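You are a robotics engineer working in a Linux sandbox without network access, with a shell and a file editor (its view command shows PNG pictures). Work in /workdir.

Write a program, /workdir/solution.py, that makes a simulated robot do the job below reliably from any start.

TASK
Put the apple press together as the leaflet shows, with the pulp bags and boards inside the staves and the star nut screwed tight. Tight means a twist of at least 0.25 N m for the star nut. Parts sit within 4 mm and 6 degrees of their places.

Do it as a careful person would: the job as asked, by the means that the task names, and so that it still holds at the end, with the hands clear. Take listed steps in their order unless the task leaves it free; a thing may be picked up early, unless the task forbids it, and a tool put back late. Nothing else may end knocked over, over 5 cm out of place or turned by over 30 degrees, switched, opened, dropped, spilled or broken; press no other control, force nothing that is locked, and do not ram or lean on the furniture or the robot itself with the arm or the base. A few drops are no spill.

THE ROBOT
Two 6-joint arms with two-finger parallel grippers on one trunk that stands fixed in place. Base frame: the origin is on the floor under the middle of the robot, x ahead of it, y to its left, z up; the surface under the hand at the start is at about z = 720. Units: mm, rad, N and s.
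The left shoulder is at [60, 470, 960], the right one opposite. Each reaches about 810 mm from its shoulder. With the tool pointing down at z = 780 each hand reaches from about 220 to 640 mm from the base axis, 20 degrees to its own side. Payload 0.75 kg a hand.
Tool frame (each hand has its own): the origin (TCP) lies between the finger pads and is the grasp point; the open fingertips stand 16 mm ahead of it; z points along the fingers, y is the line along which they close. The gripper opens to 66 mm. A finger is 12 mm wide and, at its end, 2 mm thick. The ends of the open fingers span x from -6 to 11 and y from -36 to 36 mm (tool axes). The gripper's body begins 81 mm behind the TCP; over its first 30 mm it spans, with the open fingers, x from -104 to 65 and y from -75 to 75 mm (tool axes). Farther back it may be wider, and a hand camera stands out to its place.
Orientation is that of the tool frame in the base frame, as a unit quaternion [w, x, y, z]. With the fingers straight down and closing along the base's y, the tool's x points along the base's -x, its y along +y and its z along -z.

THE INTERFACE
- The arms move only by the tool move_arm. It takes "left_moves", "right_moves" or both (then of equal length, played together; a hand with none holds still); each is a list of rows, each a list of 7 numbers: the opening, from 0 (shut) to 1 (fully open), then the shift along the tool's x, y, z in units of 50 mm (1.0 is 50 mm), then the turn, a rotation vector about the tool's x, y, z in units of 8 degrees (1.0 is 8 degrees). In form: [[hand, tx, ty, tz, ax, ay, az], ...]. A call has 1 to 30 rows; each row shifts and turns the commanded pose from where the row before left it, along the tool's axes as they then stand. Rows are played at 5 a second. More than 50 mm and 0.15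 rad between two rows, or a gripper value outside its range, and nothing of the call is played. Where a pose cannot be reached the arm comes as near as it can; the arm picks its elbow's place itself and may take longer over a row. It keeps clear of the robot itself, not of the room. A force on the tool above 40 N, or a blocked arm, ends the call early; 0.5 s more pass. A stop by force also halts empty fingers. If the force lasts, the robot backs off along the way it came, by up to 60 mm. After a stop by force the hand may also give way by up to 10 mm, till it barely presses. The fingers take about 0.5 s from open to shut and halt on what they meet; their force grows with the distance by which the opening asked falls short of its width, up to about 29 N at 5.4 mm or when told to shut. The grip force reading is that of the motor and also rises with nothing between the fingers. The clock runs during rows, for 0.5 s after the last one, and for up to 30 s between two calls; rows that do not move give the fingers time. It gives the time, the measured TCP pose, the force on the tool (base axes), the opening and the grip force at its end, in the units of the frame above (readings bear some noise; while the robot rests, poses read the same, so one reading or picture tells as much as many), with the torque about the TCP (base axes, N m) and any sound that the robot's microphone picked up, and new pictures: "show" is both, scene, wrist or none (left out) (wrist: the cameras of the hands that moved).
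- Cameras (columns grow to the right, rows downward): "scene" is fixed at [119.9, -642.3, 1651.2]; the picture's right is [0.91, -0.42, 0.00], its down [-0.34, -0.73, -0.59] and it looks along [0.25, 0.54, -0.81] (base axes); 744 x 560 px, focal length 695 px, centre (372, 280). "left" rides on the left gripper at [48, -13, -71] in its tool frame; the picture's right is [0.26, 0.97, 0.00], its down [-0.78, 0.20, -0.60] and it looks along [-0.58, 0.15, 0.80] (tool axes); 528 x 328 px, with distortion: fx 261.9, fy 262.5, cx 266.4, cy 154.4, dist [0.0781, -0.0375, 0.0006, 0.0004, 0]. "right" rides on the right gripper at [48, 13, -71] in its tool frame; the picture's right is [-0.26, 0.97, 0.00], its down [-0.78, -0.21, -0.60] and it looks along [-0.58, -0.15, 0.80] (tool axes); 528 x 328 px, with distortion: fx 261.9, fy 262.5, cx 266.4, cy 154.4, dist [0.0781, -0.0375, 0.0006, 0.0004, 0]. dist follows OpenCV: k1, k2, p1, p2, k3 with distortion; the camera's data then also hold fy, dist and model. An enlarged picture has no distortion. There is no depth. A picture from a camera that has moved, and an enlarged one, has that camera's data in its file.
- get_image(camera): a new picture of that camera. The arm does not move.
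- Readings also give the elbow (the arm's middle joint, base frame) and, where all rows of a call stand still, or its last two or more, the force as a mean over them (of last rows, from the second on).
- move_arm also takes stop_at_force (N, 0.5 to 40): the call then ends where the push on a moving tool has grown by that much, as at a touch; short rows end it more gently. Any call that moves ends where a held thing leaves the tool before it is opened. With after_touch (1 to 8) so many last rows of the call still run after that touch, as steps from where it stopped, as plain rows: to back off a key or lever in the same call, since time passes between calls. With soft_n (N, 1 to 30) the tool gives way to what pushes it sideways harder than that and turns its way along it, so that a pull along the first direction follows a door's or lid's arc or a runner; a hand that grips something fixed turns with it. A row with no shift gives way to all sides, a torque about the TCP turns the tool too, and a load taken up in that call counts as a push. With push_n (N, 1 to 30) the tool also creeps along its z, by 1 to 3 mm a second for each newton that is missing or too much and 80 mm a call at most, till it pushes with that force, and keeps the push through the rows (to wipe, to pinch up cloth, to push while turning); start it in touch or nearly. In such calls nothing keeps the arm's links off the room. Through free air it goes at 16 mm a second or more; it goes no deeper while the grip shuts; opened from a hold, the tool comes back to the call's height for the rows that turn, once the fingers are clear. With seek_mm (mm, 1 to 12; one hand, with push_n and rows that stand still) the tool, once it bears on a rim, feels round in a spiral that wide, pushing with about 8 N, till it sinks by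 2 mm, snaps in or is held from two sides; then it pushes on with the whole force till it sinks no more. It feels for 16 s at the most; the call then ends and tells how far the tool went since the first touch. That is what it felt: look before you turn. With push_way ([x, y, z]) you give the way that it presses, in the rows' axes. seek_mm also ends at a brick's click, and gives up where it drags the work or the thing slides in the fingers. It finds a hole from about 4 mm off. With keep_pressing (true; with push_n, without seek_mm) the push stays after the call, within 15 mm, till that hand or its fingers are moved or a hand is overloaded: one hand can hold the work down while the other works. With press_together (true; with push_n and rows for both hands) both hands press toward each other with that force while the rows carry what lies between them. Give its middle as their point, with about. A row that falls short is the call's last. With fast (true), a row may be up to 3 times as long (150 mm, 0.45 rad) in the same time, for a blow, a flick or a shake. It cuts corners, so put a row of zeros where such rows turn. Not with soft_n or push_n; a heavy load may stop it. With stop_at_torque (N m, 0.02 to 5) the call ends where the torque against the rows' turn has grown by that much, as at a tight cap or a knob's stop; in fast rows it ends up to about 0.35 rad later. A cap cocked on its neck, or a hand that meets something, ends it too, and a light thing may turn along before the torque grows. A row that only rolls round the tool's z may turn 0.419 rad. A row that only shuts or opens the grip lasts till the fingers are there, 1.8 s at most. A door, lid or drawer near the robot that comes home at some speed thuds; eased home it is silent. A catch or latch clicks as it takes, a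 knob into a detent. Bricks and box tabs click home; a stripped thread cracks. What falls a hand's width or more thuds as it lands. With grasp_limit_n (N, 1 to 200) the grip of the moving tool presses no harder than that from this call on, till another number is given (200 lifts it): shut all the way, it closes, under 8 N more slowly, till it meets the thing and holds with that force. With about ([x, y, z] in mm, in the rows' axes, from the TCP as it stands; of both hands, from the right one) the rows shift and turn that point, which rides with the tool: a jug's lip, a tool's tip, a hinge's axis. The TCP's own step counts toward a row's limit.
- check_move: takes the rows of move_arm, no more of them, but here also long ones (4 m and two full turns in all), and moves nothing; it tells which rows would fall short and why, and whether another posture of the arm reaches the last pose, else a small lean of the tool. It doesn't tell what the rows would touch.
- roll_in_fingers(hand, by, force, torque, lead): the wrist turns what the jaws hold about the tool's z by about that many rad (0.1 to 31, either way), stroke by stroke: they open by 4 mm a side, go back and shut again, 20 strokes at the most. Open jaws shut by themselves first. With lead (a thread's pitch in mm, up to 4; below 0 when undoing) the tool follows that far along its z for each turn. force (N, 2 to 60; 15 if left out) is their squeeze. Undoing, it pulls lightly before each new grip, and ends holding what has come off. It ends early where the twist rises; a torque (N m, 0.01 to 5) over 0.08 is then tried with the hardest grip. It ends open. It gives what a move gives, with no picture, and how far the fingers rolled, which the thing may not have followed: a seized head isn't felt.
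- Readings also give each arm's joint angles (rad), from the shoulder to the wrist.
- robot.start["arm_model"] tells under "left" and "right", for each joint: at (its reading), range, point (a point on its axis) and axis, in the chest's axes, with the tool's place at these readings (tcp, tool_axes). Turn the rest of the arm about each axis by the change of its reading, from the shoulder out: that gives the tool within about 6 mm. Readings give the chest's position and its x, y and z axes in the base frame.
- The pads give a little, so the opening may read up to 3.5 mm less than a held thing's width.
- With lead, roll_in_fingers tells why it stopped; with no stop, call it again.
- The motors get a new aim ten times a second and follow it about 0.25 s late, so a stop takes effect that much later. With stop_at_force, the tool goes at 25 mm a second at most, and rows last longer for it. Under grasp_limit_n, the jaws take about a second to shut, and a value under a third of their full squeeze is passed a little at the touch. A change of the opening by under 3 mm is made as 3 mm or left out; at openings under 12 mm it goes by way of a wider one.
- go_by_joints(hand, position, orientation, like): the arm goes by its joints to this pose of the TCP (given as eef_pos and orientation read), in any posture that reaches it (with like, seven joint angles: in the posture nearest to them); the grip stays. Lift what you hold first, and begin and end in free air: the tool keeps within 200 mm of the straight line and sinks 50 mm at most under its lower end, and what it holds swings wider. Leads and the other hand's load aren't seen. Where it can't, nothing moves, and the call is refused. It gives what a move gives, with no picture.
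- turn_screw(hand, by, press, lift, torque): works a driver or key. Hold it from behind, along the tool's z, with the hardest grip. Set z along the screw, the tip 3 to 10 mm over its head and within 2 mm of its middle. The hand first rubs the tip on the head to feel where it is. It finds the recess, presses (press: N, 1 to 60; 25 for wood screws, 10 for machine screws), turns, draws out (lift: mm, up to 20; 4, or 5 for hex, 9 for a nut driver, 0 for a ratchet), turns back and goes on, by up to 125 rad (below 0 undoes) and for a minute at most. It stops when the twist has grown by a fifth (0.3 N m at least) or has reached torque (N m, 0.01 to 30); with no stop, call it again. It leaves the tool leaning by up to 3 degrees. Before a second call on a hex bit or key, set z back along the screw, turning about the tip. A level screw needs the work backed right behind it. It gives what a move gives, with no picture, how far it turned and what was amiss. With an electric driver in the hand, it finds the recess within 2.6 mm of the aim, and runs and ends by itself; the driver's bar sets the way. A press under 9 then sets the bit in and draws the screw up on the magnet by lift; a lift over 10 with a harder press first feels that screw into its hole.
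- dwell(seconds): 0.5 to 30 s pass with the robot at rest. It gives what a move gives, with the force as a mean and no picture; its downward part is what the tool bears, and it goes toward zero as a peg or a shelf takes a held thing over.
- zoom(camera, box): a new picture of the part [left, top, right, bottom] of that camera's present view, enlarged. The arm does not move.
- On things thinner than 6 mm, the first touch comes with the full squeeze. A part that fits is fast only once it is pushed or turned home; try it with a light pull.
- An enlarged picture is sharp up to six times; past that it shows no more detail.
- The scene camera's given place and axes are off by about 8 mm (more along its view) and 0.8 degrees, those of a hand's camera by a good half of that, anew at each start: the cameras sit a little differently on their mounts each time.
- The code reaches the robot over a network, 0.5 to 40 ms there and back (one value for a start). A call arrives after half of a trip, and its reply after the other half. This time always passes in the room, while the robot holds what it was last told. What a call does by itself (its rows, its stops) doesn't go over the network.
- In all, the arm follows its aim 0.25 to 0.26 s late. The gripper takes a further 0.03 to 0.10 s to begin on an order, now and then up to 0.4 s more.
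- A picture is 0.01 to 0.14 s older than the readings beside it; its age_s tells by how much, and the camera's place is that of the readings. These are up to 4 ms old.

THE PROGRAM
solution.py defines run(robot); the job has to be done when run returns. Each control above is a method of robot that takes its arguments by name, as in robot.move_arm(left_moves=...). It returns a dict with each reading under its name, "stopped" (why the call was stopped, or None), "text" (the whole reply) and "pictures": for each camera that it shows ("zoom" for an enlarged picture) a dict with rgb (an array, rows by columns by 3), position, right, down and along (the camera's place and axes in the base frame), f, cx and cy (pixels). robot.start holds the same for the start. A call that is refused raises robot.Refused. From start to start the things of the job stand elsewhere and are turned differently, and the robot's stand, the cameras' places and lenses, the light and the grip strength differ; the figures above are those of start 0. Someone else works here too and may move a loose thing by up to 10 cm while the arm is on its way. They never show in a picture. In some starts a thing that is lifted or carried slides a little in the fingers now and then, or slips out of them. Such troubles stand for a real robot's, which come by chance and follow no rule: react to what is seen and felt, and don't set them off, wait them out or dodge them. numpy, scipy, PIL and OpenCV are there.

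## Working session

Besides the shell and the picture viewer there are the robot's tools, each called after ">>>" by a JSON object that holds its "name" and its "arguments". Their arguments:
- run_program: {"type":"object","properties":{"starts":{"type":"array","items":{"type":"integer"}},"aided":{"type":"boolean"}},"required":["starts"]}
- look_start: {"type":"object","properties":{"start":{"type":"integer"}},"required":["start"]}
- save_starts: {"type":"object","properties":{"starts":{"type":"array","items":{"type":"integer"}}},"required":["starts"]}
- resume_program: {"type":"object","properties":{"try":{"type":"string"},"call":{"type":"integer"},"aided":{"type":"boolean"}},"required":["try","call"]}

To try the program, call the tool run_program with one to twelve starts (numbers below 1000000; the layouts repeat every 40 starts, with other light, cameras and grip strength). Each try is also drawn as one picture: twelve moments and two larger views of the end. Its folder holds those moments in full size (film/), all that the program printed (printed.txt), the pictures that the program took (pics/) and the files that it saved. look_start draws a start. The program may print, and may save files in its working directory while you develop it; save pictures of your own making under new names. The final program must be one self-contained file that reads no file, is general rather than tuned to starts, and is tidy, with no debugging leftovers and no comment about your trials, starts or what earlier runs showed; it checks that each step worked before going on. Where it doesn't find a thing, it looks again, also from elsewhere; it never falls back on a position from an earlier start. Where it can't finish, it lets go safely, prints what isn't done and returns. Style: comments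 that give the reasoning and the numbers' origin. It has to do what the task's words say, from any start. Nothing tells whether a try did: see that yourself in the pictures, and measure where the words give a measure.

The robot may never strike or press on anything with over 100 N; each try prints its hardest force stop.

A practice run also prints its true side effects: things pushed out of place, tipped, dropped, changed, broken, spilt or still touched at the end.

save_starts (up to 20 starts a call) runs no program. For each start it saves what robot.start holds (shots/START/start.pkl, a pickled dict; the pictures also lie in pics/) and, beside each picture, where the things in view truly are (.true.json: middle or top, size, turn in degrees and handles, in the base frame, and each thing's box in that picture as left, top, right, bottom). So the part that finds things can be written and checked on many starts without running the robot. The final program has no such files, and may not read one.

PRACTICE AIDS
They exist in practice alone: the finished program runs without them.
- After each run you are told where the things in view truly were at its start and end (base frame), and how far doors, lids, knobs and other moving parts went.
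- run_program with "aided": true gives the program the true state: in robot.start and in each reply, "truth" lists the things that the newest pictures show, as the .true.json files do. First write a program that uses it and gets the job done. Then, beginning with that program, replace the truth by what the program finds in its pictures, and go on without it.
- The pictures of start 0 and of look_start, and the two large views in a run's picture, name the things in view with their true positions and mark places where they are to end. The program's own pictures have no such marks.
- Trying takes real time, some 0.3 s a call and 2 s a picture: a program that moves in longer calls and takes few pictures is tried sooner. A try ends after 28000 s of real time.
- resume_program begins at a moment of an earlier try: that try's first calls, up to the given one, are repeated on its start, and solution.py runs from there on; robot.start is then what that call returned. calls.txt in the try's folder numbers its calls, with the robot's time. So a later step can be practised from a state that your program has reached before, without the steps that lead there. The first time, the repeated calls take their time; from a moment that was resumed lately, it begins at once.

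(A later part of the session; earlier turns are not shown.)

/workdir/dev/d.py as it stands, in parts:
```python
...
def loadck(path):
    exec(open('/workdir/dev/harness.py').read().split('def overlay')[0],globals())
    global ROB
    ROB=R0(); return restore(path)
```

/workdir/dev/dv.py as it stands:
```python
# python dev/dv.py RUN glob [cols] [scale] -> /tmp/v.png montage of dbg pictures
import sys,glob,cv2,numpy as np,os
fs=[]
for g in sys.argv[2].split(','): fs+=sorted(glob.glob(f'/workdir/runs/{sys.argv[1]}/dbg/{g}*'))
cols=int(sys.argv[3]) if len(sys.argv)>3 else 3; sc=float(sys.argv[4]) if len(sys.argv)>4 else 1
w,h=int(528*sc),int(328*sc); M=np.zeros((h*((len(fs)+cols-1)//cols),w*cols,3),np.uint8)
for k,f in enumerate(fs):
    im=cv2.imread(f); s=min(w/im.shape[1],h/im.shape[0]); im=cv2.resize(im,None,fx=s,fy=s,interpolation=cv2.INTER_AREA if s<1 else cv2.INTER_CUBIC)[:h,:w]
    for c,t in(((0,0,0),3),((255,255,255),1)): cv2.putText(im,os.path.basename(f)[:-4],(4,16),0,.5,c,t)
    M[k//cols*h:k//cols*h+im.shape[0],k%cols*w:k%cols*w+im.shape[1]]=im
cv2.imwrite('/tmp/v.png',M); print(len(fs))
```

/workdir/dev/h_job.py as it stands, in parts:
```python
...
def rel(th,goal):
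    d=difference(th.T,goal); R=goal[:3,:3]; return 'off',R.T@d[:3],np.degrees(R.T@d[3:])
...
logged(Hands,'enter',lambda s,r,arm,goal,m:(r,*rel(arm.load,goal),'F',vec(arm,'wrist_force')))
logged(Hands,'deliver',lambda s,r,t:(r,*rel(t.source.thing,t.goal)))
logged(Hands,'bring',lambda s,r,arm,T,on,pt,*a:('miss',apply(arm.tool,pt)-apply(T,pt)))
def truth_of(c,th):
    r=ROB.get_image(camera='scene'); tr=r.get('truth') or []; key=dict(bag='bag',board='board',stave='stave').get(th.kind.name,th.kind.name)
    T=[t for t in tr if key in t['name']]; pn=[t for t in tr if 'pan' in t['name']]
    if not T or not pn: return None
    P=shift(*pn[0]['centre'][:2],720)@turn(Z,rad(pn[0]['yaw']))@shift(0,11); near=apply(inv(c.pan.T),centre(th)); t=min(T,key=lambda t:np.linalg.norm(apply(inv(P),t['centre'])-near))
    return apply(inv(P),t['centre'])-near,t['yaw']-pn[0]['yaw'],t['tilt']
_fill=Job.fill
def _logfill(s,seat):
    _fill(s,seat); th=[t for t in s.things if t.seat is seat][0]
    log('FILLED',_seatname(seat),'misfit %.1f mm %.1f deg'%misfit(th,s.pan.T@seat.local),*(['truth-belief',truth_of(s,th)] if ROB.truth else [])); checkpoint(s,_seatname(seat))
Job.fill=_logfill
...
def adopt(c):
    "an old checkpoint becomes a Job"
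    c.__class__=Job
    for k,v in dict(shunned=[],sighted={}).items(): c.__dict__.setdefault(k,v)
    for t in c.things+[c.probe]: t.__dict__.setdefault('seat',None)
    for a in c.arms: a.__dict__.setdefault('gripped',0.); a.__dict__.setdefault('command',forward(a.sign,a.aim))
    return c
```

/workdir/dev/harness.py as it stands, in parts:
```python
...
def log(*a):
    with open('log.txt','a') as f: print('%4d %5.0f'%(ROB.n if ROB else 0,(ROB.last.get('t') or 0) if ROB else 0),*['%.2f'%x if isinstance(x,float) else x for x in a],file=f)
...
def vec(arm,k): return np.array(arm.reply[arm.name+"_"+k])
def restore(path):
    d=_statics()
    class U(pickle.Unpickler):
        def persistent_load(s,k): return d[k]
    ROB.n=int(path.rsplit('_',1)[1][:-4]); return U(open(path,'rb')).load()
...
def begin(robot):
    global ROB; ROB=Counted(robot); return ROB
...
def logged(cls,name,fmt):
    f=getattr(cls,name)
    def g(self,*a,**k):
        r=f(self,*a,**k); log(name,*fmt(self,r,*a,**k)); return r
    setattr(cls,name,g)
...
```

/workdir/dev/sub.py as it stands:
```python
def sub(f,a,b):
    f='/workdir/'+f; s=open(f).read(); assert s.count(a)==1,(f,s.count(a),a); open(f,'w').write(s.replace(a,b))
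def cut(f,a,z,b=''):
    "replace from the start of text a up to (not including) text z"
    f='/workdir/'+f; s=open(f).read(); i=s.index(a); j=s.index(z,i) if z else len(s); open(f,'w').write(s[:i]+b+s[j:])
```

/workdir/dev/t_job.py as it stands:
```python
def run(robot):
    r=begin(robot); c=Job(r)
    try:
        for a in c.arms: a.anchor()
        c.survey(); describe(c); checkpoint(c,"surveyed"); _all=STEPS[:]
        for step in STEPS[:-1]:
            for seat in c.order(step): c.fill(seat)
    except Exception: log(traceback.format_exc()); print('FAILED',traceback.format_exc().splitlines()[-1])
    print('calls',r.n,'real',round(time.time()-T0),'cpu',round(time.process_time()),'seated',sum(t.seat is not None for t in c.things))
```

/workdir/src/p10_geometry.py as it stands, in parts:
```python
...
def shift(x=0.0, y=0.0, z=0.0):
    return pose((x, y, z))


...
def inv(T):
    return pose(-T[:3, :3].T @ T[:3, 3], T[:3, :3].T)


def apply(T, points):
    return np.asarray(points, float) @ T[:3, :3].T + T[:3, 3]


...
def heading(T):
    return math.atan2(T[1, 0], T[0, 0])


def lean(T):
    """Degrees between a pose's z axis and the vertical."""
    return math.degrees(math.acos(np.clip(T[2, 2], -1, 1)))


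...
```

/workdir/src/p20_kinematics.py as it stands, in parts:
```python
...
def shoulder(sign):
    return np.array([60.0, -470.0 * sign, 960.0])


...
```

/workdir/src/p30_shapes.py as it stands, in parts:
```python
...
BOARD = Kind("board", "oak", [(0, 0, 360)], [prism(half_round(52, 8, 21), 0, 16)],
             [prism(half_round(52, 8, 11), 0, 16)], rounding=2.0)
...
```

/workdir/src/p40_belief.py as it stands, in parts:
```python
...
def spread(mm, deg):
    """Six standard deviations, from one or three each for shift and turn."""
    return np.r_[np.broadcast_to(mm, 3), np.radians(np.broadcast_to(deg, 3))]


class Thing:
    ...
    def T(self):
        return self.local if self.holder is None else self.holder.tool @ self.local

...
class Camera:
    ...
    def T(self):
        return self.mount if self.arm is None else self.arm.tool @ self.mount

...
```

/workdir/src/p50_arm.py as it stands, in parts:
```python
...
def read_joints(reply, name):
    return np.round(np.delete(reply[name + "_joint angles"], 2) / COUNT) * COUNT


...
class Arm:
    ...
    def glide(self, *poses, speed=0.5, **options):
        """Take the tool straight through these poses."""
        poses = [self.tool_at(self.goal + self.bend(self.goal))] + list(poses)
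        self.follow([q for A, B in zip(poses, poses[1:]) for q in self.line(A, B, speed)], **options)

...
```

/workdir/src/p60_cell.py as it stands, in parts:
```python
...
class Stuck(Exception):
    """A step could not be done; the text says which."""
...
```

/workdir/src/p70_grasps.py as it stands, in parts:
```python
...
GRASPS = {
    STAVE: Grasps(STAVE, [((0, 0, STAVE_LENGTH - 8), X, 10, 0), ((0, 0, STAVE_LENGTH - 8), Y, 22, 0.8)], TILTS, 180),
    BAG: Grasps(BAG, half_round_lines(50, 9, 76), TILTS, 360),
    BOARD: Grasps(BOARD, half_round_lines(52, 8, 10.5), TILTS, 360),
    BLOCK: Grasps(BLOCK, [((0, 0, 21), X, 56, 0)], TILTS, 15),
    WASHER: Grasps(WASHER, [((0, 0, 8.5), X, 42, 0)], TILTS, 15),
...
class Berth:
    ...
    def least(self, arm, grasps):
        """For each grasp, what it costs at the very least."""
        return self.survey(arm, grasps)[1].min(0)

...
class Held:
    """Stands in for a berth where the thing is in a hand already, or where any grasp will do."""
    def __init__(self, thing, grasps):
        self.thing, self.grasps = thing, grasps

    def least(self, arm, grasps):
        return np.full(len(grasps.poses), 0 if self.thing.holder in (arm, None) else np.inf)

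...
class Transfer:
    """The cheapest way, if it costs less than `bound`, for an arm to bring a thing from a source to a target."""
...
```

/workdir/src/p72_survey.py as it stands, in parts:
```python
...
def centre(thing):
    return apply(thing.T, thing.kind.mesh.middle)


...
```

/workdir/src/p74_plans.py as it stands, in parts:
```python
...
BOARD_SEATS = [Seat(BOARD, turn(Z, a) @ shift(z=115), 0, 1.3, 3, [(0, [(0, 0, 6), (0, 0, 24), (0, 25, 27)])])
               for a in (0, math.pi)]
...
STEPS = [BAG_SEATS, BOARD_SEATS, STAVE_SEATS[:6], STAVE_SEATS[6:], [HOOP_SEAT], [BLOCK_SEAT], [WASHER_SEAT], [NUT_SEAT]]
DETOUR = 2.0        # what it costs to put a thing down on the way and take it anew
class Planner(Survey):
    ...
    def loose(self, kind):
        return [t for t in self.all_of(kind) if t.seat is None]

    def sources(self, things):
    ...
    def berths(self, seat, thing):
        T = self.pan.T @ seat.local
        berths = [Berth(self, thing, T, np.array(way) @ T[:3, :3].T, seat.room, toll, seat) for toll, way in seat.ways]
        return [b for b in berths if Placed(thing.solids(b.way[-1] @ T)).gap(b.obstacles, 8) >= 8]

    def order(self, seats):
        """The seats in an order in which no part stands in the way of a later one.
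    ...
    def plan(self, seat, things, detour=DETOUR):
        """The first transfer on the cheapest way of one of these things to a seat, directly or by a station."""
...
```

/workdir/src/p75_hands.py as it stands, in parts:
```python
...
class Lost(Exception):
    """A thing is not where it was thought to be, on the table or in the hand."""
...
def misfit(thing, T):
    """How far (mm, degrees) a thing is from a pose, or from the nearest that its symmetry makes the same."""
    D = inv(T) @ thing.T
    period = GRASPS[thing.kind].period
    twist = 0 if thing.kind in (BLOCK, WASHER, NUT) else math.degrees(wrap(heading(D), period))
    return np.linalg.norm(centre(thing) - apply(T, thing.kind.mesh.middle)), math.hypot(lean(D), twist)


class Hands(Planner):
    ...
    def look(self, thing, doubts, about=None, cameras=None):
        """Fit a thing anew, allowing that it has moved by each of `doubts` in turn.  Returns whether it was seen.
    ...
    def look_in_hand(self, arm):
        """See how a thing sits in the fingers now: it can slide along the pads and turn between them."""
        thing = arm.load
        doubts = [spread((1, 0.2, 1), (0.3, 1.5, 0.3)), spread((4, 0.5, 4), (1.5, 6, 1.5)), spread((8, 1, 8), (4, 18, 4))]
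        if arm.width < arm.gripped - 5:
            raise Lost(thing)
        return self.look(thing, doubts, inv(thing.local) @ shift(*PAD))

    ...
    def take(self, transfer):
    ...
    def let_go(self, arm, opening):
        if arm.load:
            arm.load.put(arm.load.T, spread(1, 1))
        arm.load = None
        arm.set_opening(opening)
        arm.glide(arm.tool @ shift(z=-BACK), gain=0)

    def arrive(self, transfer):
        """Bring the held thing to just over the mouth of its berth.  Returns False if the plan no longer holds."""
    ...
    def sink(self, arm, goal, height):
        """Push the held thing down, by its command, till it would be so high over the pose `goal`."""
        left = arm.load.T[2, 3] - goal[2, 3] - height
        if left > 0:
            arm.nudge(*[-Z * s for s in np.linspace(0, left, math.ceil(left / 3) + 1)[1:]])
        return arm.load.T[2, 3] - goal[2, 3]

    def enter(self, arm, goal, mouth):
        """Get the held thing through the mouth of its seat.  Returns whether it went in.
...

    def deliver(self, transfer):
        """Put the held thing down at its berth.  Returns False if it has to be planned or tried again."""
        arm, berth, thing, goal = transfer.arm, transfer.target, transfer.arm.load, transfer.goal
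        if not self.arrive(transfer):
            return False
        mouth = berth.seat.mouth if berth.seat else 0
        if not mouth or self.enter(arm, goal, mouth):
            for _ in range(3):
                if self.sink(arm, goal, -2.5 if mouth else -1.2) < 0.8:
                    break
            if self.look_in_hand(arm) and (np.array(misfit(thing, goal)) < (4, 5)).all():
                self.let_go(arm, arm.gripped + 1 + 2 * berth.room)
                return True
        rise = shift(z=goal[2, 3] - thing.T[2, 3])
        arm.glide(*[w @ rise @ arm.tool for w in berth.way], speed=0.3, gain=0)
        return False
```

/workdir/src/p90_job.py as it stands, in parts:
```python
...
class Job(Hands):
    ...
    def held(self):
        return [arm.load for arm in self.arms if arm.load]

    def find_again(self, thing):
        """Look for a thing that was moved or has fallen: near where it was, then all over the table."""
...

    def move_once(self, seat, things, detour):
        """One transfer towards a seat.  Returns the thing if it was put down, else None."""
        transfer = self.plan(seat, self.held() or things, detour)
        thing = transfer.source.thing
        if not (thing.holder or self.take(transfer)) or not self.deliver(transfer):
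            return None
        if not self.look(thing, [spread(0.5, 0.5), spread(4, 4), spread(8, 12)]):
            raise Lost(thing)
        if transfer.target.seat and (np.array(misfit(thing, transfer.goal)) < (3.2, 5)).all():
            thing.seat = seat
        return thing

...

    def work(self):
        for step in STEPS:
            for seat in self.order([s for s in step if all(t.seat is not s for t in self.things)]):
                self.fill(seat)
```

>>> {"name": "run_program", "arguments": {"starts": [0,1,6], "aided": true}}

```text
start 0: the program ran to its end; ended at 448 s after 381 calls; force stops 0; side effects: press board is still touched; picture: runs/024_start0/film.png
truly, at the start (base frame, mm): apple press pan middle [442.0, -40.0, 810.0], turned -90.0 degrees; oak stave middle [329.0, 339.0, 789.0], turned -88.0 degrees; oak stave middle [330.0, 295.0, 789.0], turned -88.0 degrees; oak stave middle [332.0, 251.0, 789.0], turned -88.0 degrees; oak stave middle [334.0, 207.0, 789.0], turned -88.0 degrees; oak stave middle [335.0, 163.0, 789.0], turned -88.0 degrees; oak stave middle [337.0, 119.0, 789.0], turned -88.0 degrees; oak stave middle [391.0, 341.0, 789.0], turned -88.0 degrees; oak stave middle [392.0, 297.0, 789.0], turned -88.0 degrees; oak stave middle [394.0, 253.0, 789.0], turned -88.0 degrees; oak stave middle [396.0, 209.0, 789.0], turned -88.0 degrees; oak stave middle [397.0, 165.0, 789.0], turned -88.0 degrees; oak stave middle [399.0, 121.0, 789.0], turned -88.0 degrees; basket hoop middle [513.0, 311.0, 751.0], turned 115.0 degrees; pulp bag middle [328.0, -243.0, 771.0], turned -90.0 degrees; half-round pressing board middle [521.0, -243.0, 737.0], turned -90.0 degrees
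truly, at the end (base frame, mm): apple press pan middle [442.0, -40.0, 810.0], turned -90.0 degrees; oak stave middle [329.0, 339.0, 789.0], turned -88.0 degrees; oak stave middle [330.0, 295.0, 789.0], turned -88.0 degrees; oak stave middle [332.0, 251.0, 789.0], turned -88.0 degrees; oak stave middle [334.0, 207.0, 789.0], turned -88.0 degrees; oak stave middle [335.0, 163.0, 789.0], turned -88.0 degrees; oak stave middle [337.0, 119.0, 789.0], turned -88.0 degrees; oak stave middle [391.0, 341.0, 789.0], turned -88.0 degrees; oak stave middle [392.0, 297.0, 789.0], turned -88.0 degrees; oak stave middle [394.0, 253.0, 789.0], turned -88.0 degrees; oak stave middle [396.0, 209.0, 789.0], turned -88.0 degrees; oak stave middle [397.0, 165.0, 789.0], turned -88.0 degrees; oak stave middle [399.0, 121.0, 789.0], turned -88.0 degrees; basket hoop middle [513.0, 311.0, 751.0], turned 115.0 degrees; pulp bag middle [426.0, -37.0, 792.0], turned 90.0 degrees; half-round pressing board middle [521.0, -243.0, 737.0], turned -90.0 degrees
FAILED <run_path>.Stuck: a board would not go into its place
calls 381 real 530 cpu 75 seated 2

start 1: the program ran to its end; ended at 168 s after 99 calls; force stops 0; side effects: none; picture: runs/024_start1/film.png
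truly, at the start (base frame, mm): apple press pan middle [526.0, 7.0, 810.0], turned -86.0 degrees; oak stave middle [395.0, 393.0, 789.0], turned -89.0 degrees; oak stave middle [396.0, 349.0, 789.0], turned -89.0 degrees; oak stave middle [396.0, 305.0, 789.0], turned -89.0 degrees; oak stave middle [397.0, 261.0, 789.0], turned -89.0 degrees; oak stave middle [398.0, 217.0, 789.0], turned -89.0 degrees; oak stave middle [398.0, 173.0, 789.0], turned -89.0 degrees; oak stave middle [457.0, 394.0, 789.0], turned -89.0 degrees; oak stave middle [458.0, 350.0, 789.0], turned -89.0 degrees; oak stave middle [458.0, 306.0, 789.0], turned -89.0 degrees; oak stave middle [459.0, 262.0, 789.0], turned -89.0 degrees; oak stave middle [460.0, 218.0, 789.0], turned -89.0 degrees; oak stave middle [460.0, 174.0, 789.0], turned -89.0 degrees; basket hoop middle [568.0, 348.0, 751.0], turned 94.0 degrees; pulp bag middle [349.0, -199.0, 771.0], turned -55.0 degrees; half-round pressing board middle [571.0, -193.0, 737.0], turned -90.0 degrees
truly, at the end (base frame, mm): apple press pan middle [526.0, 7.0, 810.0], turned -86.0 degrees; oak stave middle [395.0, 393.0, 789.0], turned -89.0 degrees; oak stave middle [396.0, 349.0, 789.0], turned -89.0 degrees; oak stave middle [396.0, 305.0, 789.0], turned -89.0 degrees; oak stave middle [397.0, 261.0, 789.0], turned -89.0 degrees; oak stave middle [398.0, 217.0, 789.0], turned -89.0 degrees; oak stave middle [398.0, 173.0, 789.0], turned -89.0 degrees; oak stave middle [457.0, 394.0, 789.0], turned -89.0 degrees; oak stave middle [458.0, 350.0, 789.0], turned -89.0 degrees; oak stave middle [458.0, 306.0, 789.0], turned -89.0 degrees; oak stave middle [459.0, 262.0, 789.0], turned -89.0 degrees; oak stave middle [460.0, 218.0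, 789.0], turned -89.0 degrees; oak stave middle [460.0, 174.0, 789.0], turned -89.0 degrees; basket hoop middle [568.0, 348.0, 751.0], turned 94.0 degrees; pulp bag middle [349.0, -199.0, 771.0], turned -55.0 degrees; half-round pressing board middle [571.0, -193.0, 737.0], turned -90.0 degrees
FAILED AttributeError: 'Held' object has no attribute 'T'
calls 99 real 213 cpu 66 seated 0

start 6: the program ran to its end; ended at 177 s after 101 calls; force stops 0; side effects: none; picture: runs/024_start6/film.png
truly, at the start (base frame, mm): apple press pan middle [535.0, 58.0, 810.0], turned 108.0 degrees; oak stave middle [472.0, 447.0, 789.0], turned -85.0 degrees; oak stave middle [476.0, 404.0, 789.0], turned -85.0 degrees; oak stave middle [480.0, 360.0, 789.0], turned -85.0 degrees; oak stave middle [484.0, 316.0, 789.0], turned -85.0 degrees; oak stave middle [488.0, 272.0, 789.0], turned -85.0 degrees; oak stave middle [492.0, 228.0, 789.0], turned -85.0 degrees; oak stave middle [534.0, 453.0, 789.0], turned -85.0 degrees; oak stave middle [538.0, 409.0, 789.0], turned -85.0 degrees; oak stave middle [542.0, 365.0, 789.0], turned -85.0 degrees; oak stave middle [546.0, 322.0, 789.0], turned -85.0 degrees; oak stave middle [550.0, 278.0, 789.0], turned -85.0 degrees; oak stave middle [554.0, 234.0, 789.0], turned -85.0 degrees; basket hoop middle [642.0, 325.0, 751.0], turned -174.0 degrees; pulp bag middle [475.0, -147.0, 771.0], turned -92.0 degrees; half-round pressing board middle [675.0, -139.0, 737.0], turned 85.0 degrees
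truly, at the end (base frame, mm): apple press pan middle [535.0, 58.0, 810.0], turned 108.0 degrees; oak stave middle [472.0, 447.0, 789.0], turned -85.0 degrees; oak stave middle [476.0, 404.0, 789.0], turned -85.0 degrees; oak stave middle [480.0, 360.0, 789.0], turned -85.0 degrees; oak stave middle [484.0, 316.0, 789.0], turned -85.0 degrees; oak stave middle [488.0, 272.0, 789.0], turned -85.0 degrees; oak stave middle [492.0, 228.0, 789.0], turned -85.0 degrees; oak stave middle [534.0, 453.0, 789.0], turned -85.0 degrees; oak stave middle [538.0, 409.0, 789.0], turned -85.0 degrees; oak stave middle [542.0, 365.0, 789.0], turned -85.0 degrees; oak stave middle [546.0, 322.0, 789.0], turned -85.0 degrees; oak stave middle [550.0, 278.0, 789.0], turned -85.0 degrees; oak stave middle [554.0, 234.0, 789.0], turned -85.0 degrees; basket hoop middle [642.0, 325.0, 751.0], turned -174.0 degrees; pulp bag middle [475.0, -147.0, 771.0], turned -92.0 degrees; half-round pressing board middle [675.0, -139.0, 737.0], turned 85.0 degrees
FAILED AttributeError: 'Held' object has no attribute 'T'
calls 101 real 223 cpu 71 seated 0
```

```bash
cd /workdir; awk '$1>=98' runs/024_start0/log.txt | grep -vE "fit [0-9]+ pan" | sed -n '14,90p' | cut -c1-190
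```

```text
 130     0 washer [ 292.87 -151.02  725.95] z 719.95 lean 0.45 yaw -0.43
 130     0 board [ 599.18 -386.67  733.92] z 726.15 lean 6.29 yaw 10.38
 130     0 board [ 518.8  -242.29  736.98] z 729.03 lean 0.12 yaw -90.06
 130     0 work board [ 423.61 -309.18  723.93] z 719.43 lean 0.01 yaw 0.16
 130     0 left off [-0.23 -0.22  0.07  0.46  1.09  0.25] base [-0.09  0.21  0.05] cast [-0.05  0.05]
 130     0 right off [ 0.19 -0.2   0.29 -0.35  0.8   0.75] base [ 0.99  0.3  -2.17] cast [-0.02  0.03]
 130     0 CHECKPOINT surveyed
 130     0 order bag0 bag6
 130     0 plan bag0 right [ 298.11 -379.16  771.62] -> bag0 [449.09 -39.51 750.49] cost 1.13 tilt 16 w 37.65 way [25.02  0.04 44.99]
 135     0   fit 76 bag sr like 0.57 score 0.74 col 0.95 n 127 surp 2.6 moved [-0.42  0.63  0.18] [-0.32 -0.4  -0.14]
 136   231 bring miss [ 0.59 -1.14  0.44]
 139   235 take True width 38.70 of 37.65
 145     0   fit 79 bag lr like 0.68 score 0.78 col 0.64 n 190 surp 1.1 moved [ 0.4  -2.15 -0.54] [-1.95 -0.61  0.33]
 149     0   fit 81 bag lr like 0.64 score 0.78 col 0.56 n 190 surp 0.9 moved [-0.35  0.07  0.32] [0.05 0.22 0.09]
 152   251 bring miss [-0.67 -0.68  0.1 ]
 152   251 arrive True off [ 0.68 -0.67 24.1 ] [ 0.04 -0.24 -0.07] grasp off 2.4 mm 2.0 deg
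 153   252 enter True off [ 0.08 -0.04  9.5 ] [ 0.23 -0.06 -0.09] F [ 0.2 -0.1 -0.2]
 158     0   fit 83 bag lr like 0.26 score 0.65 col 0.66 n 161 surp 3.5 moved [-0.33  3.81  0.68] [ 3.16 -0.11  0.79]
 158     0   fit 84 bag lr like 0.44 score 0.79 col 0.66 n 162 surp 2.8 moved [ 0.1  -0.2  -0.55] [ 0.49 -0.83  3.24]
 158     0   fit 85 bag lr like 0.44 score 0.78 col 0.65 n 160 surp 1.8 moved [ 0.04 -0.41 -0.44] [ 0.25 -0.75  3.4 ]
 160   259 deliver True off [-1.7   1.62  0.28] [1.02 1.06 2.98]
 163     0   fit 87 bag lr like 0.49 score 0.78 col 0.76 n 162 surp 1.7 moved [-0.22 -0.14  1.12] [-0.23  0.53  0.17]
 163     0   fit 88 bag lr like 0.50 score 0.78 col 0.76 n 162 surp 1.5 moved [-0.06  0.34  1.46] [-0.08  0.61  0.14]
 163     0 plan bag0 right [479.62 -36.91 794.63] -> bag0 [448.77 -39.44 750.43] cost 1.24 tilt 16 w 37.65 way [25.03  0.05 44.99]
 167     0   fit 89 bag lr like 0.55 score 0.77 col 0.76 n 160 surp 2.1 moved [-0.05  0.33  0.36] [0.1  0.05 0.1 ]
 168   262 bring miss [0.97 0.03 1.42]
 171   267 take True width 39.00 of 37.65
 177     0   fit 92 bag lr like 0.65 score 0.78 col 0.64 n 192 surp 2.5 moved [ 1.09 -2.11 -2.01] [-1.77  0.23  1.16]
 181     0   fit 94 bag lr like 0.59 score 0.77 col 0.58 n 193 surp 1.0 moved [-0.27 -0.26  0.29] [-0.23  0.19  0.04]
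 181     0 bring miss [0.48 0.64 0.62]
 181     0 arrive True off [-0.64  0.48 24.62] [ 0.12 -0.17 -0.15] grasp off 2.7 mm 2.8 deg
 182   274 enter True off [-0.35  0.54  7.31] [ 0.08 -0.28 -0.09] F [0.2 0.7 0.1]
 186     0   fit 96 bag lr like 0.63 score 0.79 col 0.62 n 164 surp 1.4 moved [0.24 0.71 0.17] [ 0.38 -0.14 -0.19]
 188   279 deliver True off [-2.56  1.12  0.52] [ 0.28  0.43 -0.3 ]
 191     0   fit 98 bag lr like 0.52 score 0.76 col 0.78 n 163 surp 1.6 moved [ 0.09  0.4  -0.15] [-0.08 -0.01 -0.56]
 192     0 FILLED bag0 misfit 2.7 mm 1.0 deg truth-belief (array([ 205.46, -155.57,  -22.03]), 0.0, 0)
 192     0 CHECKPOINT bag0
 192     0 plan bag6 right [ 324.47 -243.38  771.31] -> bag6 [448.68 -39.63 750.42] cost 1.25 tilt 16 w 37.65 way [-24.97  -0.09  45.01]
 198     0   fit 100 bag slr like 0.57 score 0.74 col 0.76 n 344 surp 2.3 moved [-0.76  0.09  0.41] [-0.05  0.12  0.5 ]
 201   292 bring miss [-0.38  0.66 -1.12]
 204   296 take True width 38.70 of 37.65
 210     0   fit 102 bag lr like 0.58 score 0.78 col 0.51 n 203 surp 1.7 moved [ 1.06  0.61 -0.97] [ 0.23 -0.05 -0.11]
 213     0   fit 103 bag lr like 0.57 score 0.76 col 0.66 n 170 surp 2.5 moved [0.14 0.61 0.71] [ 0.38 -0.12  0.19]
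 216   314 bring miss [ 0.84 -0.81 -1.03]
 216   314 arrive True off [-0.82 -0.84 22.97] [-0.14 -0.14 -0.11] grasp off 1.0 mm 0.5 deg
 217   316 enter True off [-0.83 -0.22  8.34] [-0.06 -0.2  -0.13] F [ 0.3  1.3 -0.1]
 220     0   fit 104 bag lr like 0.57 score 0.76 col 0.66 n 139 surp 1.8 moved [0.26 0.38 0.19] [ 0.38 -0.16 -0.07]
 222   320 deliver True off [ 1.13 -1.9   1.11] [-0.56 -0.84  0.06]
 225     0   fit 106 bag lr like 0.53 score 0.76 col 0.74 n 144 surp 1.2 moved [0.37 0.01 0.49] [ 0.08 -0.37  0.12]
 226     0 FILLED bag6 misfit 2.0 mm 1.3 deg truth-belief (array([ 0.36, -1.13, -1.68]), 180.0, 0)
 226     0 CHECKPOINT bag6
 226     0 order board6 board0
 226     0 plan board6 right [ 599.05 -387.06  733.74] -> board6 [448.69 -39.66 835.35] cost 1.32 tilt 24 w 42.35 way [-24.98  -0.09  27.01]
 230     0   fit 107 board lr like 0.71 score 0.81 col 0.97 n 203 surp 5.6 moved [ 1.32 -1.22  1.87] [-1.75 -0.96  0.09]
 230     0   fit 108 board lr like 0.72 score 0.81 col 0.97 n 202 surp 5.0 moved [ 1.48 -1.41  1.97] [-1.94 -1.05  0.13]
 231   328 bring miss [0.67 0.24 1.42]
 234   333 take True width 41.10 of 42.35
 237     0   fit 109 board lr like 0.63 score 0.81 col 0.66 n 181 surp 4.1 moved [ 0.83  0.02 -0.14] [-0.79 -0.94 -2.7 ]
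 240     0   fit 110 board lr like 0.58 score 0.79 col 0.58 n 169 surp 2.1 moved [ 0.11  0.02 -0.07] [-0.04 -0.19 -0.22]
 241   344 bring miss [-0.41 -0.68 -0.78]
 241   344 arrive True off [-0.68  0.42  5.22] [ 0.18  0.09 -0.24] grasp off 1.8 mm 3.3 deg
 246     0   fit 111 board lr like 0.65 score 0.80 col 0.59 n 168 surp 3.1 moved [ 0.01 -0.3   0.18] [-0.7  -0.06 -0.39]
 247   349 deliver False off [ 0.8  21.95 26.53] [-0.38  0.1  -0.33]
 247   349 plan board6 right held -> board6 [448.66 -39.67 835.34] cost 0.88 tilt 26 w 42.10 way [-24.98  -0.1   27.02]
 250     0   fit 112 board lr like 0.66 score 0.81 col 0.64 n 183 surp 1.8 moved [-0.02  0.58 -0.52] [ 0.07  0.21 -0.11]
 253     0   fit 113 board lr like 0.67 score 0.80 col 0.59 n 169 surp 2.9 moved [-0.   -0.45  0.45] [-0.08 -0.12 -0.14]
 253     0 bring miss [-0.98  0.54  0.76]
 253     0 arrive True off [0.54 0.98 6.76] [-0.16 -0.05 -0.04] grasp off 0.3 mm 0.3 deg
 258     0   fit 114 board lr like 0.66 score 0.82 col 0.59 n 163 surp 2.4 moved [-0.11 -0.06 -0.12] [-1.28  0.13 -0.35]
 259   358 deliver False off [ 1.86 20.94 26.84] [-0.51  0.2  -0.69]
 259   358 plan board6 right held -> board6 [448.67 -39.67 835.33] cost 0.74 tilt 27 w 42.10 way [-24.98  -0.1   27.02]
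 262     0   fit 115 board lr like 0.69 score 0.80 col 0.63 n 182 surp 2.1 moved [ 0.05  0.15 -0.4 ] [ 0.06  0.5  -0.16]
 265     0   fit 116 board lr like 0.57 score 0.80 col 0.58 n 169 surp 3.3 moved [ 0.16 -0.57  0.48] [-0.   -0.1  -0.17]
 265     0 bring miss [-1.06 -0.74  0.11]
 265     0 arrive True off [-0.74  1.06  6.11] [-0.01  0.22  0.24] grasp off 0.5 mm 0.5 deg
 270     0   fit 117 board lr like 0.64 score 0.79 col 0.58 n 164 surp 3.1 moved [-0.16 -0.24  0.21] [-1.17  0.06 -0.28]
 271   367 deliver False off [ 2.28 21.3  26.84] [-0.57 -0.2  -0.7 ]
```

```bash
cd /workdir && cat > /tmp/e.py <<'EOF'
exec(open('/workdir/dev/sub.py').read())
sub('src/p70_grasps.py','        self.thing, self.grasps = thing, grasps\n','        self.thing, self.grasps, self.T = thing, grasps, thing.T\n')
cut('src/p75_hands.py','    def deliver(self',None,'''    def deliver(self, transfer, leeway):
        """Put the held thing down within `leeway` (mm, degrees) of its berth.  Returns False if it is still held."""
        arm, berth, thing, goal = transfer.arm, transfer.target, transfer.arm.load, transfer.goal
        if not self.arrive(transfer):
            return False
        mouth = berth.seat.mouth if berth.seat else 0
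        if not mouth or self.enter(arm, goal, mouth):
            # Pressed hard, the arm would give way sideways and drag the thing along.
            if self.sink(arm, goal, -1.0) > 2.2:
                self.sink(arm, goal, -2.0)
            if self.look_in_hand(arm) and (misfit(thing, goal) < leeway).all():
                self.let_go(arm, arm.gripped + 1 + 2 * berth.room)
                return True
        rise = shift(z=goal[2, 3] - thing.T[2, 3])
        arm.glide(*[w @ rise @ arm.tool for w in berth.way], speed=0.3, gain=0)
        return False
''')
sub('src/p75_hands.py','''    return np.linalg.norm(centre(thing) - apply(T, thing.kind.mesh.middle)), math.hypot(lean(D), twist)
''','''    off = centre(thing) - apply(T, thing.kind.mesh.middle)
    off[2] = max(abs(off[2]) - 1, 0)        # what it rests on sets its height, and is known to 1 mm
    return np.array([np.linalg.norm(off), math.hypot(lean(D), twist)])
''')
cut('src/p90_job.py','    def move_once','    def work(','''    def move_once(self, seat, things, detour, leeway):
        """One transfer towards a seat.  Returns the thing if it was put down, else None."""
        transfer = self.plan(seat, self.held() or things, detour)
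        thing = transfer.source.thing
        if not (thing.holder or self.take(transfer)):
            return None
        if not self.deliver(transfer, leeway if transfer.target.seat else (10, 2.5)):
            return None
        if not self.look(thing, [spread(0.5, 0.5), spread(4, 4), spread(8, 12)]):
            raise Lost(thing)
        if transfer.target.seat and (misfit(thing, transfer.goal) < leeway + 0.5).all():
            thing.seat = seat
        return thing

    def fill(self, seat):
        things, detour = self.loose(seat.kind), DETOUR
        for attempt in range(12):
            # The task allows 4 mm and 6 degrees; at first, half of that is kept for what the cameras may miss.
            leeway = np.array([2.0, 3.2]) * (1 + attempt / 15)
            try:
                thing = self.move_once(seat, things, detour, leeway)
            except Lost as lost:
                self.find_again(lost.thing)
                continue
            if thing and thing.seat:
                return
            if thing:
                things, detour = [thing], 3 * detour
        raise Stuck(f"a {seat.kind.name} would not go into its place")

''')
sub('dev/h_job.py',"logged(Hands,'deliver',lambda s,r,t:(r,*rel(t.source.thing,t.goal)))","logged(Hands,'deliver',lambda s,r,t,*a:(r,*rel(t.source.thing,t.goal)))\nlogged(Hands,'sink',lambda s,r,arm,goal,h:(h,*rel(arm.load,goal),'F',vec(arm,'wrist_force')))")
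sub('dev/h_job.py',"%misfit(th,s.pan.T@seat.local)","%tuple(misfit(th,s.pan.T@seat.local))")
sub('dev/h_job.py',"    return apply(inv(P),t['centre'])-near,t['yaw']-pn[0]['yaw'],t['tilt']","    d=apply(inv(P),t['centre'])-near\n    return (d,t['yaw']-pn[0]['yaw'],t['tilt']) if np.linalg.norm(d)<25 else None")
EOF
python /tmp/e.py; cat > dev/t_res.py <<'EOF'
# resume: the checkpoint is chosen by matching the robot's readings
import glob
def pick(robot,pattern):
    for f in sorted(glob.glob(pattern),reverse=True):
        c=restore(f)
        if all(np.abs(a.reading-read_joints(robot.start,a.name)).max()<.01 for a in c.arms): log('restored',f); return adopt(c)
    raise Exception('no checkpoint')
def run(robot):
    r=begin(robot); c=pick(robot,CK)
    try:
        for step in STEPS[:UPTO]:
            for seat in c.order([s for s in step if all(t.seat is not s for t in c.things)]): c.fill(seat)
    except Exception: log(traceback.format_exc()); print('FAILED',traceback.format_exc().splitlines()[-1])
    print('calls',r.n,'real',round(time.time()-T0),'cpu',round(time.process_time()),'seated',sum(t.seat is not None for t in c.things))
EOF
cat > dev/mk.sh <<'EOF'
#!/bin/bash
# dev/mk.sh 'checkpoint glob' UPTO [tail]
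echo "CK='/workdir/runs/$1'; UPTO=$2" > /tmp/ck.py
cd /workdir && python dev/build.py dev/harness.py dev/h_job.py /tmp/ck.py dev/t_res.py $3
EOF
chmod +x dev/mk.sh; python dev/build.py dev/harness.py dev/h_job.py dev/t_job.py && for n in 1 6; do (timeout 560 python dev/m.py $n > /tmp/m$n.txt 2>&1 &) ; done; sleep 200; cat /tmp/m1.txt /tmp/m6.txt; for n in 1 6; do grep -E "order|plan|False|LOST|FOUND|Error|Stuck" /tmp/mock$n/log.txt | cut -c12-150 | head -40; done
```

```text
2328 lines
FAILED Stuck: no way was found to bring a board to its place
calls 176 real 64 cpu 64 seated 2
FAILED Stuck: no way was found to bring a board to its place
calls 241 real 74 cpu 78 seated 2
order bag0 bag6
plan bag0 left [ 348.32 -197.27  777.39] -> bag0 [536.05   8.5  750.03] cost 2.40 tilt 48 w 37.65 way [24.94  1.78 45.  ]
plan bag6 right [ 377.74 -314.91  777.22] -> bag6 [536.63   7.44 750.1 ] cost 1.54 tilt 32 w 39.28 way [-24.94  -1.75  45.  ]
deliver False off [-3.03 28.65 43.6 ] [ 1.13  1.06 -0.66]
plan bag6 right held -> bag6 [536.56   7.14 750.15] cost 0.39 tilt 33 w 37.25 way [-24.94  -1.76  45.  ]
order board0 board6
t in c.order(step): c.fill(seat)
r = self.plan(seat, self.held() or things, detour)
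rkdir/solution.py", line 1929, in plan
tuck(f"no way was found to bring a {seat.kind.name} to its place")
ay was found to bring a board to its place
order bag6 bag0
plan bag6 right [ 462.68 -311.06  776.51] -> station [369.61 -74.11 720.  ] cost 0.25 tilt 0 w 41.00 way [ 0.  0. 36.]
arrive False off [-0.72  2.09 31.96] [0.77 0.26 5.05] grasp off 3.7 mm 4.9 deg
deliver False off [-0.72  2.09 31.96] [0.77 0.26 5.05]
plan bag6 right held -> station [369.81 -73.35 720.  ] cost 0.25 tilt 1 w 40.50 way [ 0.  0. 36.]
plan bag6 left [384.56 -47.89 761.73] -> bag6 [524.59  56.99 749.93] cost 1.30 tilt 24 w 39.28 way [23.75  7.79 45.  ]
plan bag0 right [ 478.21 -150.44  777.52] -> station [413.98 -48.02 720.  ] cost 0.31 tilt 0 w 41.00 way [ 0.  0. 36.]
plan bag0 left [384.53 -48.21 762.57] -> bag0 [524.47  56.74 749.89] cost 1.34 tilt 16 w 37.65 way [-23.76  -7.78  45.  ]
deliver False off [ 3.06 22.74 44.87] [-1.67 -1.48 -0.87]
plan bag0 left held -> bag0 [524.6   56.76 749.89] cost 0.41 tilt 18 w 35.75 way [-23.76  -7.79  45.  ]
order board6 board0
t in c.order(step): c.fill(seat)
r = self.plan(seat, self.held() or things, detour)
rkdir/solution.py", line 1929, in plan
tuck(f"no way was found to bring a {seat.kind.name} to its place")
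ay was found to bring a board to its place
```

```bash
cd /workdir && cat > /tmp/q.py <<'EOF'
exec(open('/workdir/dev/d.py').read()); import glob
for n in (1,6):
    f=sorted(glob.glob(f'/tmp/mock{n}/ck_*.pkl'),key=lambda s:int(s.split('_')[-1][:-4]))[-1]; c=loadck(f)
    for th in c.loose(BOARD):
        s=c.sources([th])[0]; print(n,'board',centre(th),'yaw',round(math.degrees(heading(th.T))),'dist R',np.linalg.norm((centre(th)-shoulder(1))[:2]).round(),'pick',Transfer(c.arms,[(s,Held(th,s.grasps))]).cost,'least',[s.least(a,s.grasps).min() for a in c.arms])
    for seat in BOARD_SEATS:
        B=c.berths(seat,th); print('  seat',len(B),[Transfer([a],[(Held(th,GRASPS[BOARD]),b) for b in B]).cost for a in c.arms])
EOF
python /tmp/q.py
```

```text
1 board [ 570.69 -192.42  739.83] yaw -90 dist R 581.0 pick 0.047034810860089114 least [np.float64(inf), np.float64(0.03155964114680207)]
1 board [ 658.96 -234.26  732.01] yaw -68 dist R 644.0 pick inf least [np.float64(inf), np.float64(inf)]
  seat 1 [np.float64(1.6173041989145718), inf]
  seat 1 [np.float64(1.1312614618854335), np.float64(1.2815246416857666)]
6 board [ 709.65 -287.09  737.33] yaw 76 dist R 675.0 pick inf least [np.float64(inf), np.float64(inf)]
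6 board [ 675.43 -135.39  737.27] yaw 84 dist R 701.0 pick inf least [np.float64(inf), np.float64(inf)]
  seat 1 [np.float64(1.1310232363411759), inf]
  seat 1 [np.float64(1.133618714554342), inf]
```

```bash
cd /workdir && dev/mk.sh '024_start0/ck_130.pkl' 7
```

```text
2336 lines
```

>>> {"name": "resume_program", "arguments": {"try": "024_start0", "call": 130, "aided": true}}

```text
start 0: the program ran to its end; ended at 407 s after 218 calls; force stops 0; side effects: press board is still touched; picture: runs/025_start0/film.png
truly, at the start (base frame, mm): apple press pan middle [442.0, -40.0, 810.0], turned -90.0 degrees; oak stave middle [329.0, 339.0, 789.0], turned -88.0 degrees; oak stave middle [330.0, 295.0, 789.0], turned -88.0 degrees; oak stave middle [332.0, 251.0, 789.0], turned -88.0 degrees; oak stave middle [334.0, 207.0, 789.0], turned -88.0 degrees; oak stave middle [335.0, 163.0, 789.0], turned -88.0 degrees; oak stave middle [337.0, 119.0, 789.0], turned -88.0 degrees; oak stave middle [391.0, 341.0, 789.0], turned -88.0 degrees; oak stave middle [392.0, 297.0, 789.0], turned -88.0 degrees; oak stave middle [394.0, 253.0, 789.0], turned -88.0 degrees; oak stave middle [396.0, 209.0, 789.0], turned -88.0 degrees; oak stave middle [397.0, 165.0, 789.0], turned -88.0 degrees; oak stave middle [399.0, 121.0, 789.0], turned -88.0 degrees; basket hoop middle [513.0, 311.0, 751.0], turned 115.0 degrees; pulp bag middle [328.0, -243.0, 771.0], turned -90.0 degrees; half-round pressing board middle [521.0, -243.0, 737.0], turned -90.0 degrees
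truly, at the end (base frame, mm): apple press pan middle [442.0, -40.0, 810.0], turned -90.0 degrees; oak stave middle [329.0, 339.0, 789.0], turned -88.0 degrees; oak stave middle [330.0, 295.0, 789.0], turned -88.0 degrees; oak stave middle [332.0, 251.0, 789.0], turned -88.0 degrees; oak stave middle [334.0, 207.0, 789.0], turned -88.0 degrees; oak stave middle [335.0, 163.0, 789.0], turned -88.0 degrees; oak stave middle [337.0, 119.0, 789.0], turned -88.0 degrees; oak stave middle [391.0, 341.0, 789.0], turned -88.0 degrees; oak stave middle [392.0, 297.0, 789.0], turned -88.0 degrees; oak stave middle [394.0, 253.0, 789.0], turned -88.0 degrees; oak stave middle [396.0, 209.0, 789.0], turned -88.0 degrees; oak stave middle [397.0, 165.0, 789.0], turned -88.0 degrees; oak stave middle [399.0, 121.0, 789.0], turned -88.0 degrees; basket hoop middle [513.0, 311.0, 751.0], turned 115.0 degrees; pulp bag middle [424.0, -41.0, 792.0], turned 90.0 degrees; half-round pressing board middle [506.0, -40.0, 866.0], turned -89.0 degrees
FAILED <run_path>.Stuck: a board would not go into its place
calls 348 real 394 cpu 13 seated 2
```

```bash
cd /workdir; grep -vE "  fit" runs/025_start0/log.txt | sed -n '1,46p' | cut -c1-150
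```

```text
 130   221 restored /workdir/runs/024_start0/ck_130.pkl
 130   221 order bag0 bag6
 130   221 plan bag0 right [ 298.11 -379.16  771.62] -> bag0 [449.09 -39.51 750.49] cost 1.13 tilt 16 w 37.65 way [25.02  0.04 44.99]
 136   227 bring miss [-0.2  -1.01  0.23]
 139   232 take True width 38.50 of 37.65
 152   248 bring miss [ 0.01 -0.13 -0.73]
 152   248 arrive True off [ 0.13  0.01 23.27] [0.18 0.12 0.02] grasp off 2.5 mm 2.2 deg
 153   249 sink 7.50 off [-0.55  0.55  8.72] [ 0.24  0.25 -0.13] F [ 0.1  0.5 -0.2]
 153   249 enter True off [-0.55  0.55  8.72] [ 0.24  0.25 -0.13] F [ 0.1  0.5 -0.2]
 154   250 sink -1.00 off [-0.71  0.18 -0.39] [ 0.13  0.28 -0.26] F [ 1.5 -0.2  3. ]
 158   254 deliver False off [-3.44 20.69 41.37] [0.61 1.52 3.16]
 158   254 plan bag0 right held -> bag0 [448.82 -39.31 750.44] cost 0.04 tilt 16 w 38.70 way [25.03  0.06 44.99]
 168     0 bring miss [-0.13  1.08 -0.49]
 168     0 arrive True off [-1.08 -0.13 23.51] [-0.39  0.01 -0.06] grasp off 2.2 mm 2.8 deg
 169   261 sink 7.50 off [-1.27 -0.61  8.42] [-0.4   0.11 -0.1 ] F [ 0.7 -0.8  0.1]
 169   261 enter True off [-1.27 -0.61  8.42] [-0.4   0.11 -0.1 ] F [ 0.7 -0.8  0.1]
 170   263 sink -1.00 off [-1.1  -1.16 -0.33] [-0.43  0.13  0.  ] F [0.8 0.2 2.5]
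 175   266 deliver True off [-1.93 -0.61  0.35] [-0.39  0.48 -0.25]
 179     0 FILLED bag0 misfit 2.2 mm 0.7 deg truth-belief None
 179     0 CHECKPOINT bag0
 179     0 plan bag6 right [ 324.82 -243.36  771.3 ] -> bag6 [449.09 -39.65 750.45] cost 1.43 tilt 16 w 37.65 way [-24.97  -0.1   45.01]
 187   278 bring miss [-0.57  0.83 -0.23]
 190   282 take True width 38.70 of 37.65
 197     0 bring miss [0.23 0.31 0.04]
 197     0 arrive True off [ 0.31 -0.23 24.04] [-0.19 -0.14  0.38] grasp off 1.2 mm 0.4 deg
 198   294 sink 7.50 off [-0.33  0.34  7.7 ] [-0.19 -0.2   0.25] F [-0.3  0.6 -0.4]
 198   294 enter True off [-0.33  0.34  7.7 ] [-0.19 -0.2   0.25] F [-0.3  0.6 -0.4]
 199   296 sink -1.00 off [0.38 0.11 0.91] [-0.32 -0.32  0.5 ] F [-0.2 -0.3  1.3]
 204   299 deliver True off [ 0.57 -0.92  1.07] [-0.57 -0.68  0.37]
 208     0 FILLED bag6 misfit 0.7 mm 1.0 deg truth-belief (array([ 0.77, -0.08, -1.75]), 180.0, 0)
 208     0 CHECKPOINT bag6
 208     0 order board0 board6
 208     0 plan board0 right [ 518.83 -242.49  736.97] -> board0 [449.09 -39.64 835.37] cost 1.53 tilt 16 w 40.79 way [25.02  0.06 26.98]
 214   306 bring miss [ 1.41 -0.4   0.38]
 217   311 take True width 40.30 of 40.79
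 223     0 bring miss [-0.28 -0.96 -1.33]
 223     0 arrive True off [ 0.96 -0.28  4.67] [ 0.11 -0.33 -0.14] grasp off 2.5 mm 1.3 deg
 224   318 sink -1.00 off [0.83 0.51 2.01] [ 0.22 -0.12 -0.14] F [1.8 0.8 9.6]
 227   320 deliver False off [ 0.4  24.06 25.58] [ 0.34  0.73 -0.06]
 227   320 plan board0 right held -> board0 [449.1  -39.64 835.33] cost 0.20 tilt 15 w 41.30 way [25.02  0.06 26.98]
 233     0 bring miss [-0.19 -0.61 -1.48]
 233     0 arrive True off [ 0.61 -0.19  4.52] [ 0.01 -0.09 -0.35] grasp off 0.3 mm 0.2 deg
 234   324 sink -1.00 off [-0.08  1.43  2.91] [ 0.24  0.24 -0.44] F [2.7 0.8 8.9]
 235   325 sink -2.00 off [-0.04  0.55  2.15] [ 0.15  0.3  -0.17] F [-3.6 -3.5 11.8]
 238   328 deliver False off [ 0.32 25.07 25.9 ] [-0.06  0.45  0.11]
 238   328 plan board0 right held -> board0 [449.11 -39.64 835.33] cost 0.17 tilt 15 w 41.30 way [25.02  0.05 26.98]
```

```bash
cd /workdir && awk '$1>=217 && $1<=238' runs/025_start0/log.txt | grep "  fit" | cut -c1-150; python dev/dv.py 025_start0 '0223,0226,0237' 2 1
```

```text
 220     0   fit 34 board lr like 0.61 score 0.80 col 0.65 n 147 surp 3.4 moved [2.46 1.89 1.59] [ 0.56 -0.37  1.11]
 223     0   fit 35 board lr like 0.56 score 0.78 col 0.70 n 141 surp 1.5 moved [-0.03 -0.6  -0.81] [-0.12  0.03  0.02]
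 226     0   fit 36 board lr like 0.63 score 0.82 col 0.69 n 141 surp 1.7 moved [-0.11  0.09  0.67] [0.78 0.   0.27]
 230     0   fit 37 board lr like 0.63 score 0.81 col 0.63 n 145 surp 2.4 moved [-0.04  0.47  0.19] [-0.05 -0.1   0.15]
 233     0   fit 38 board lr like 0.59 score 0.78 col 0.70 n 142 surp 1.3 moved [ 0.06 -0.33 -0.51] [-0.04 -0.02 -0.06]
 237     0   fit 39 board lr like 0.63 score 0.80 col 0.69 n 141 surp 2.4 moved [ 0.01 -0.3   0.56] [0.32 0.06 0.18]
6
```

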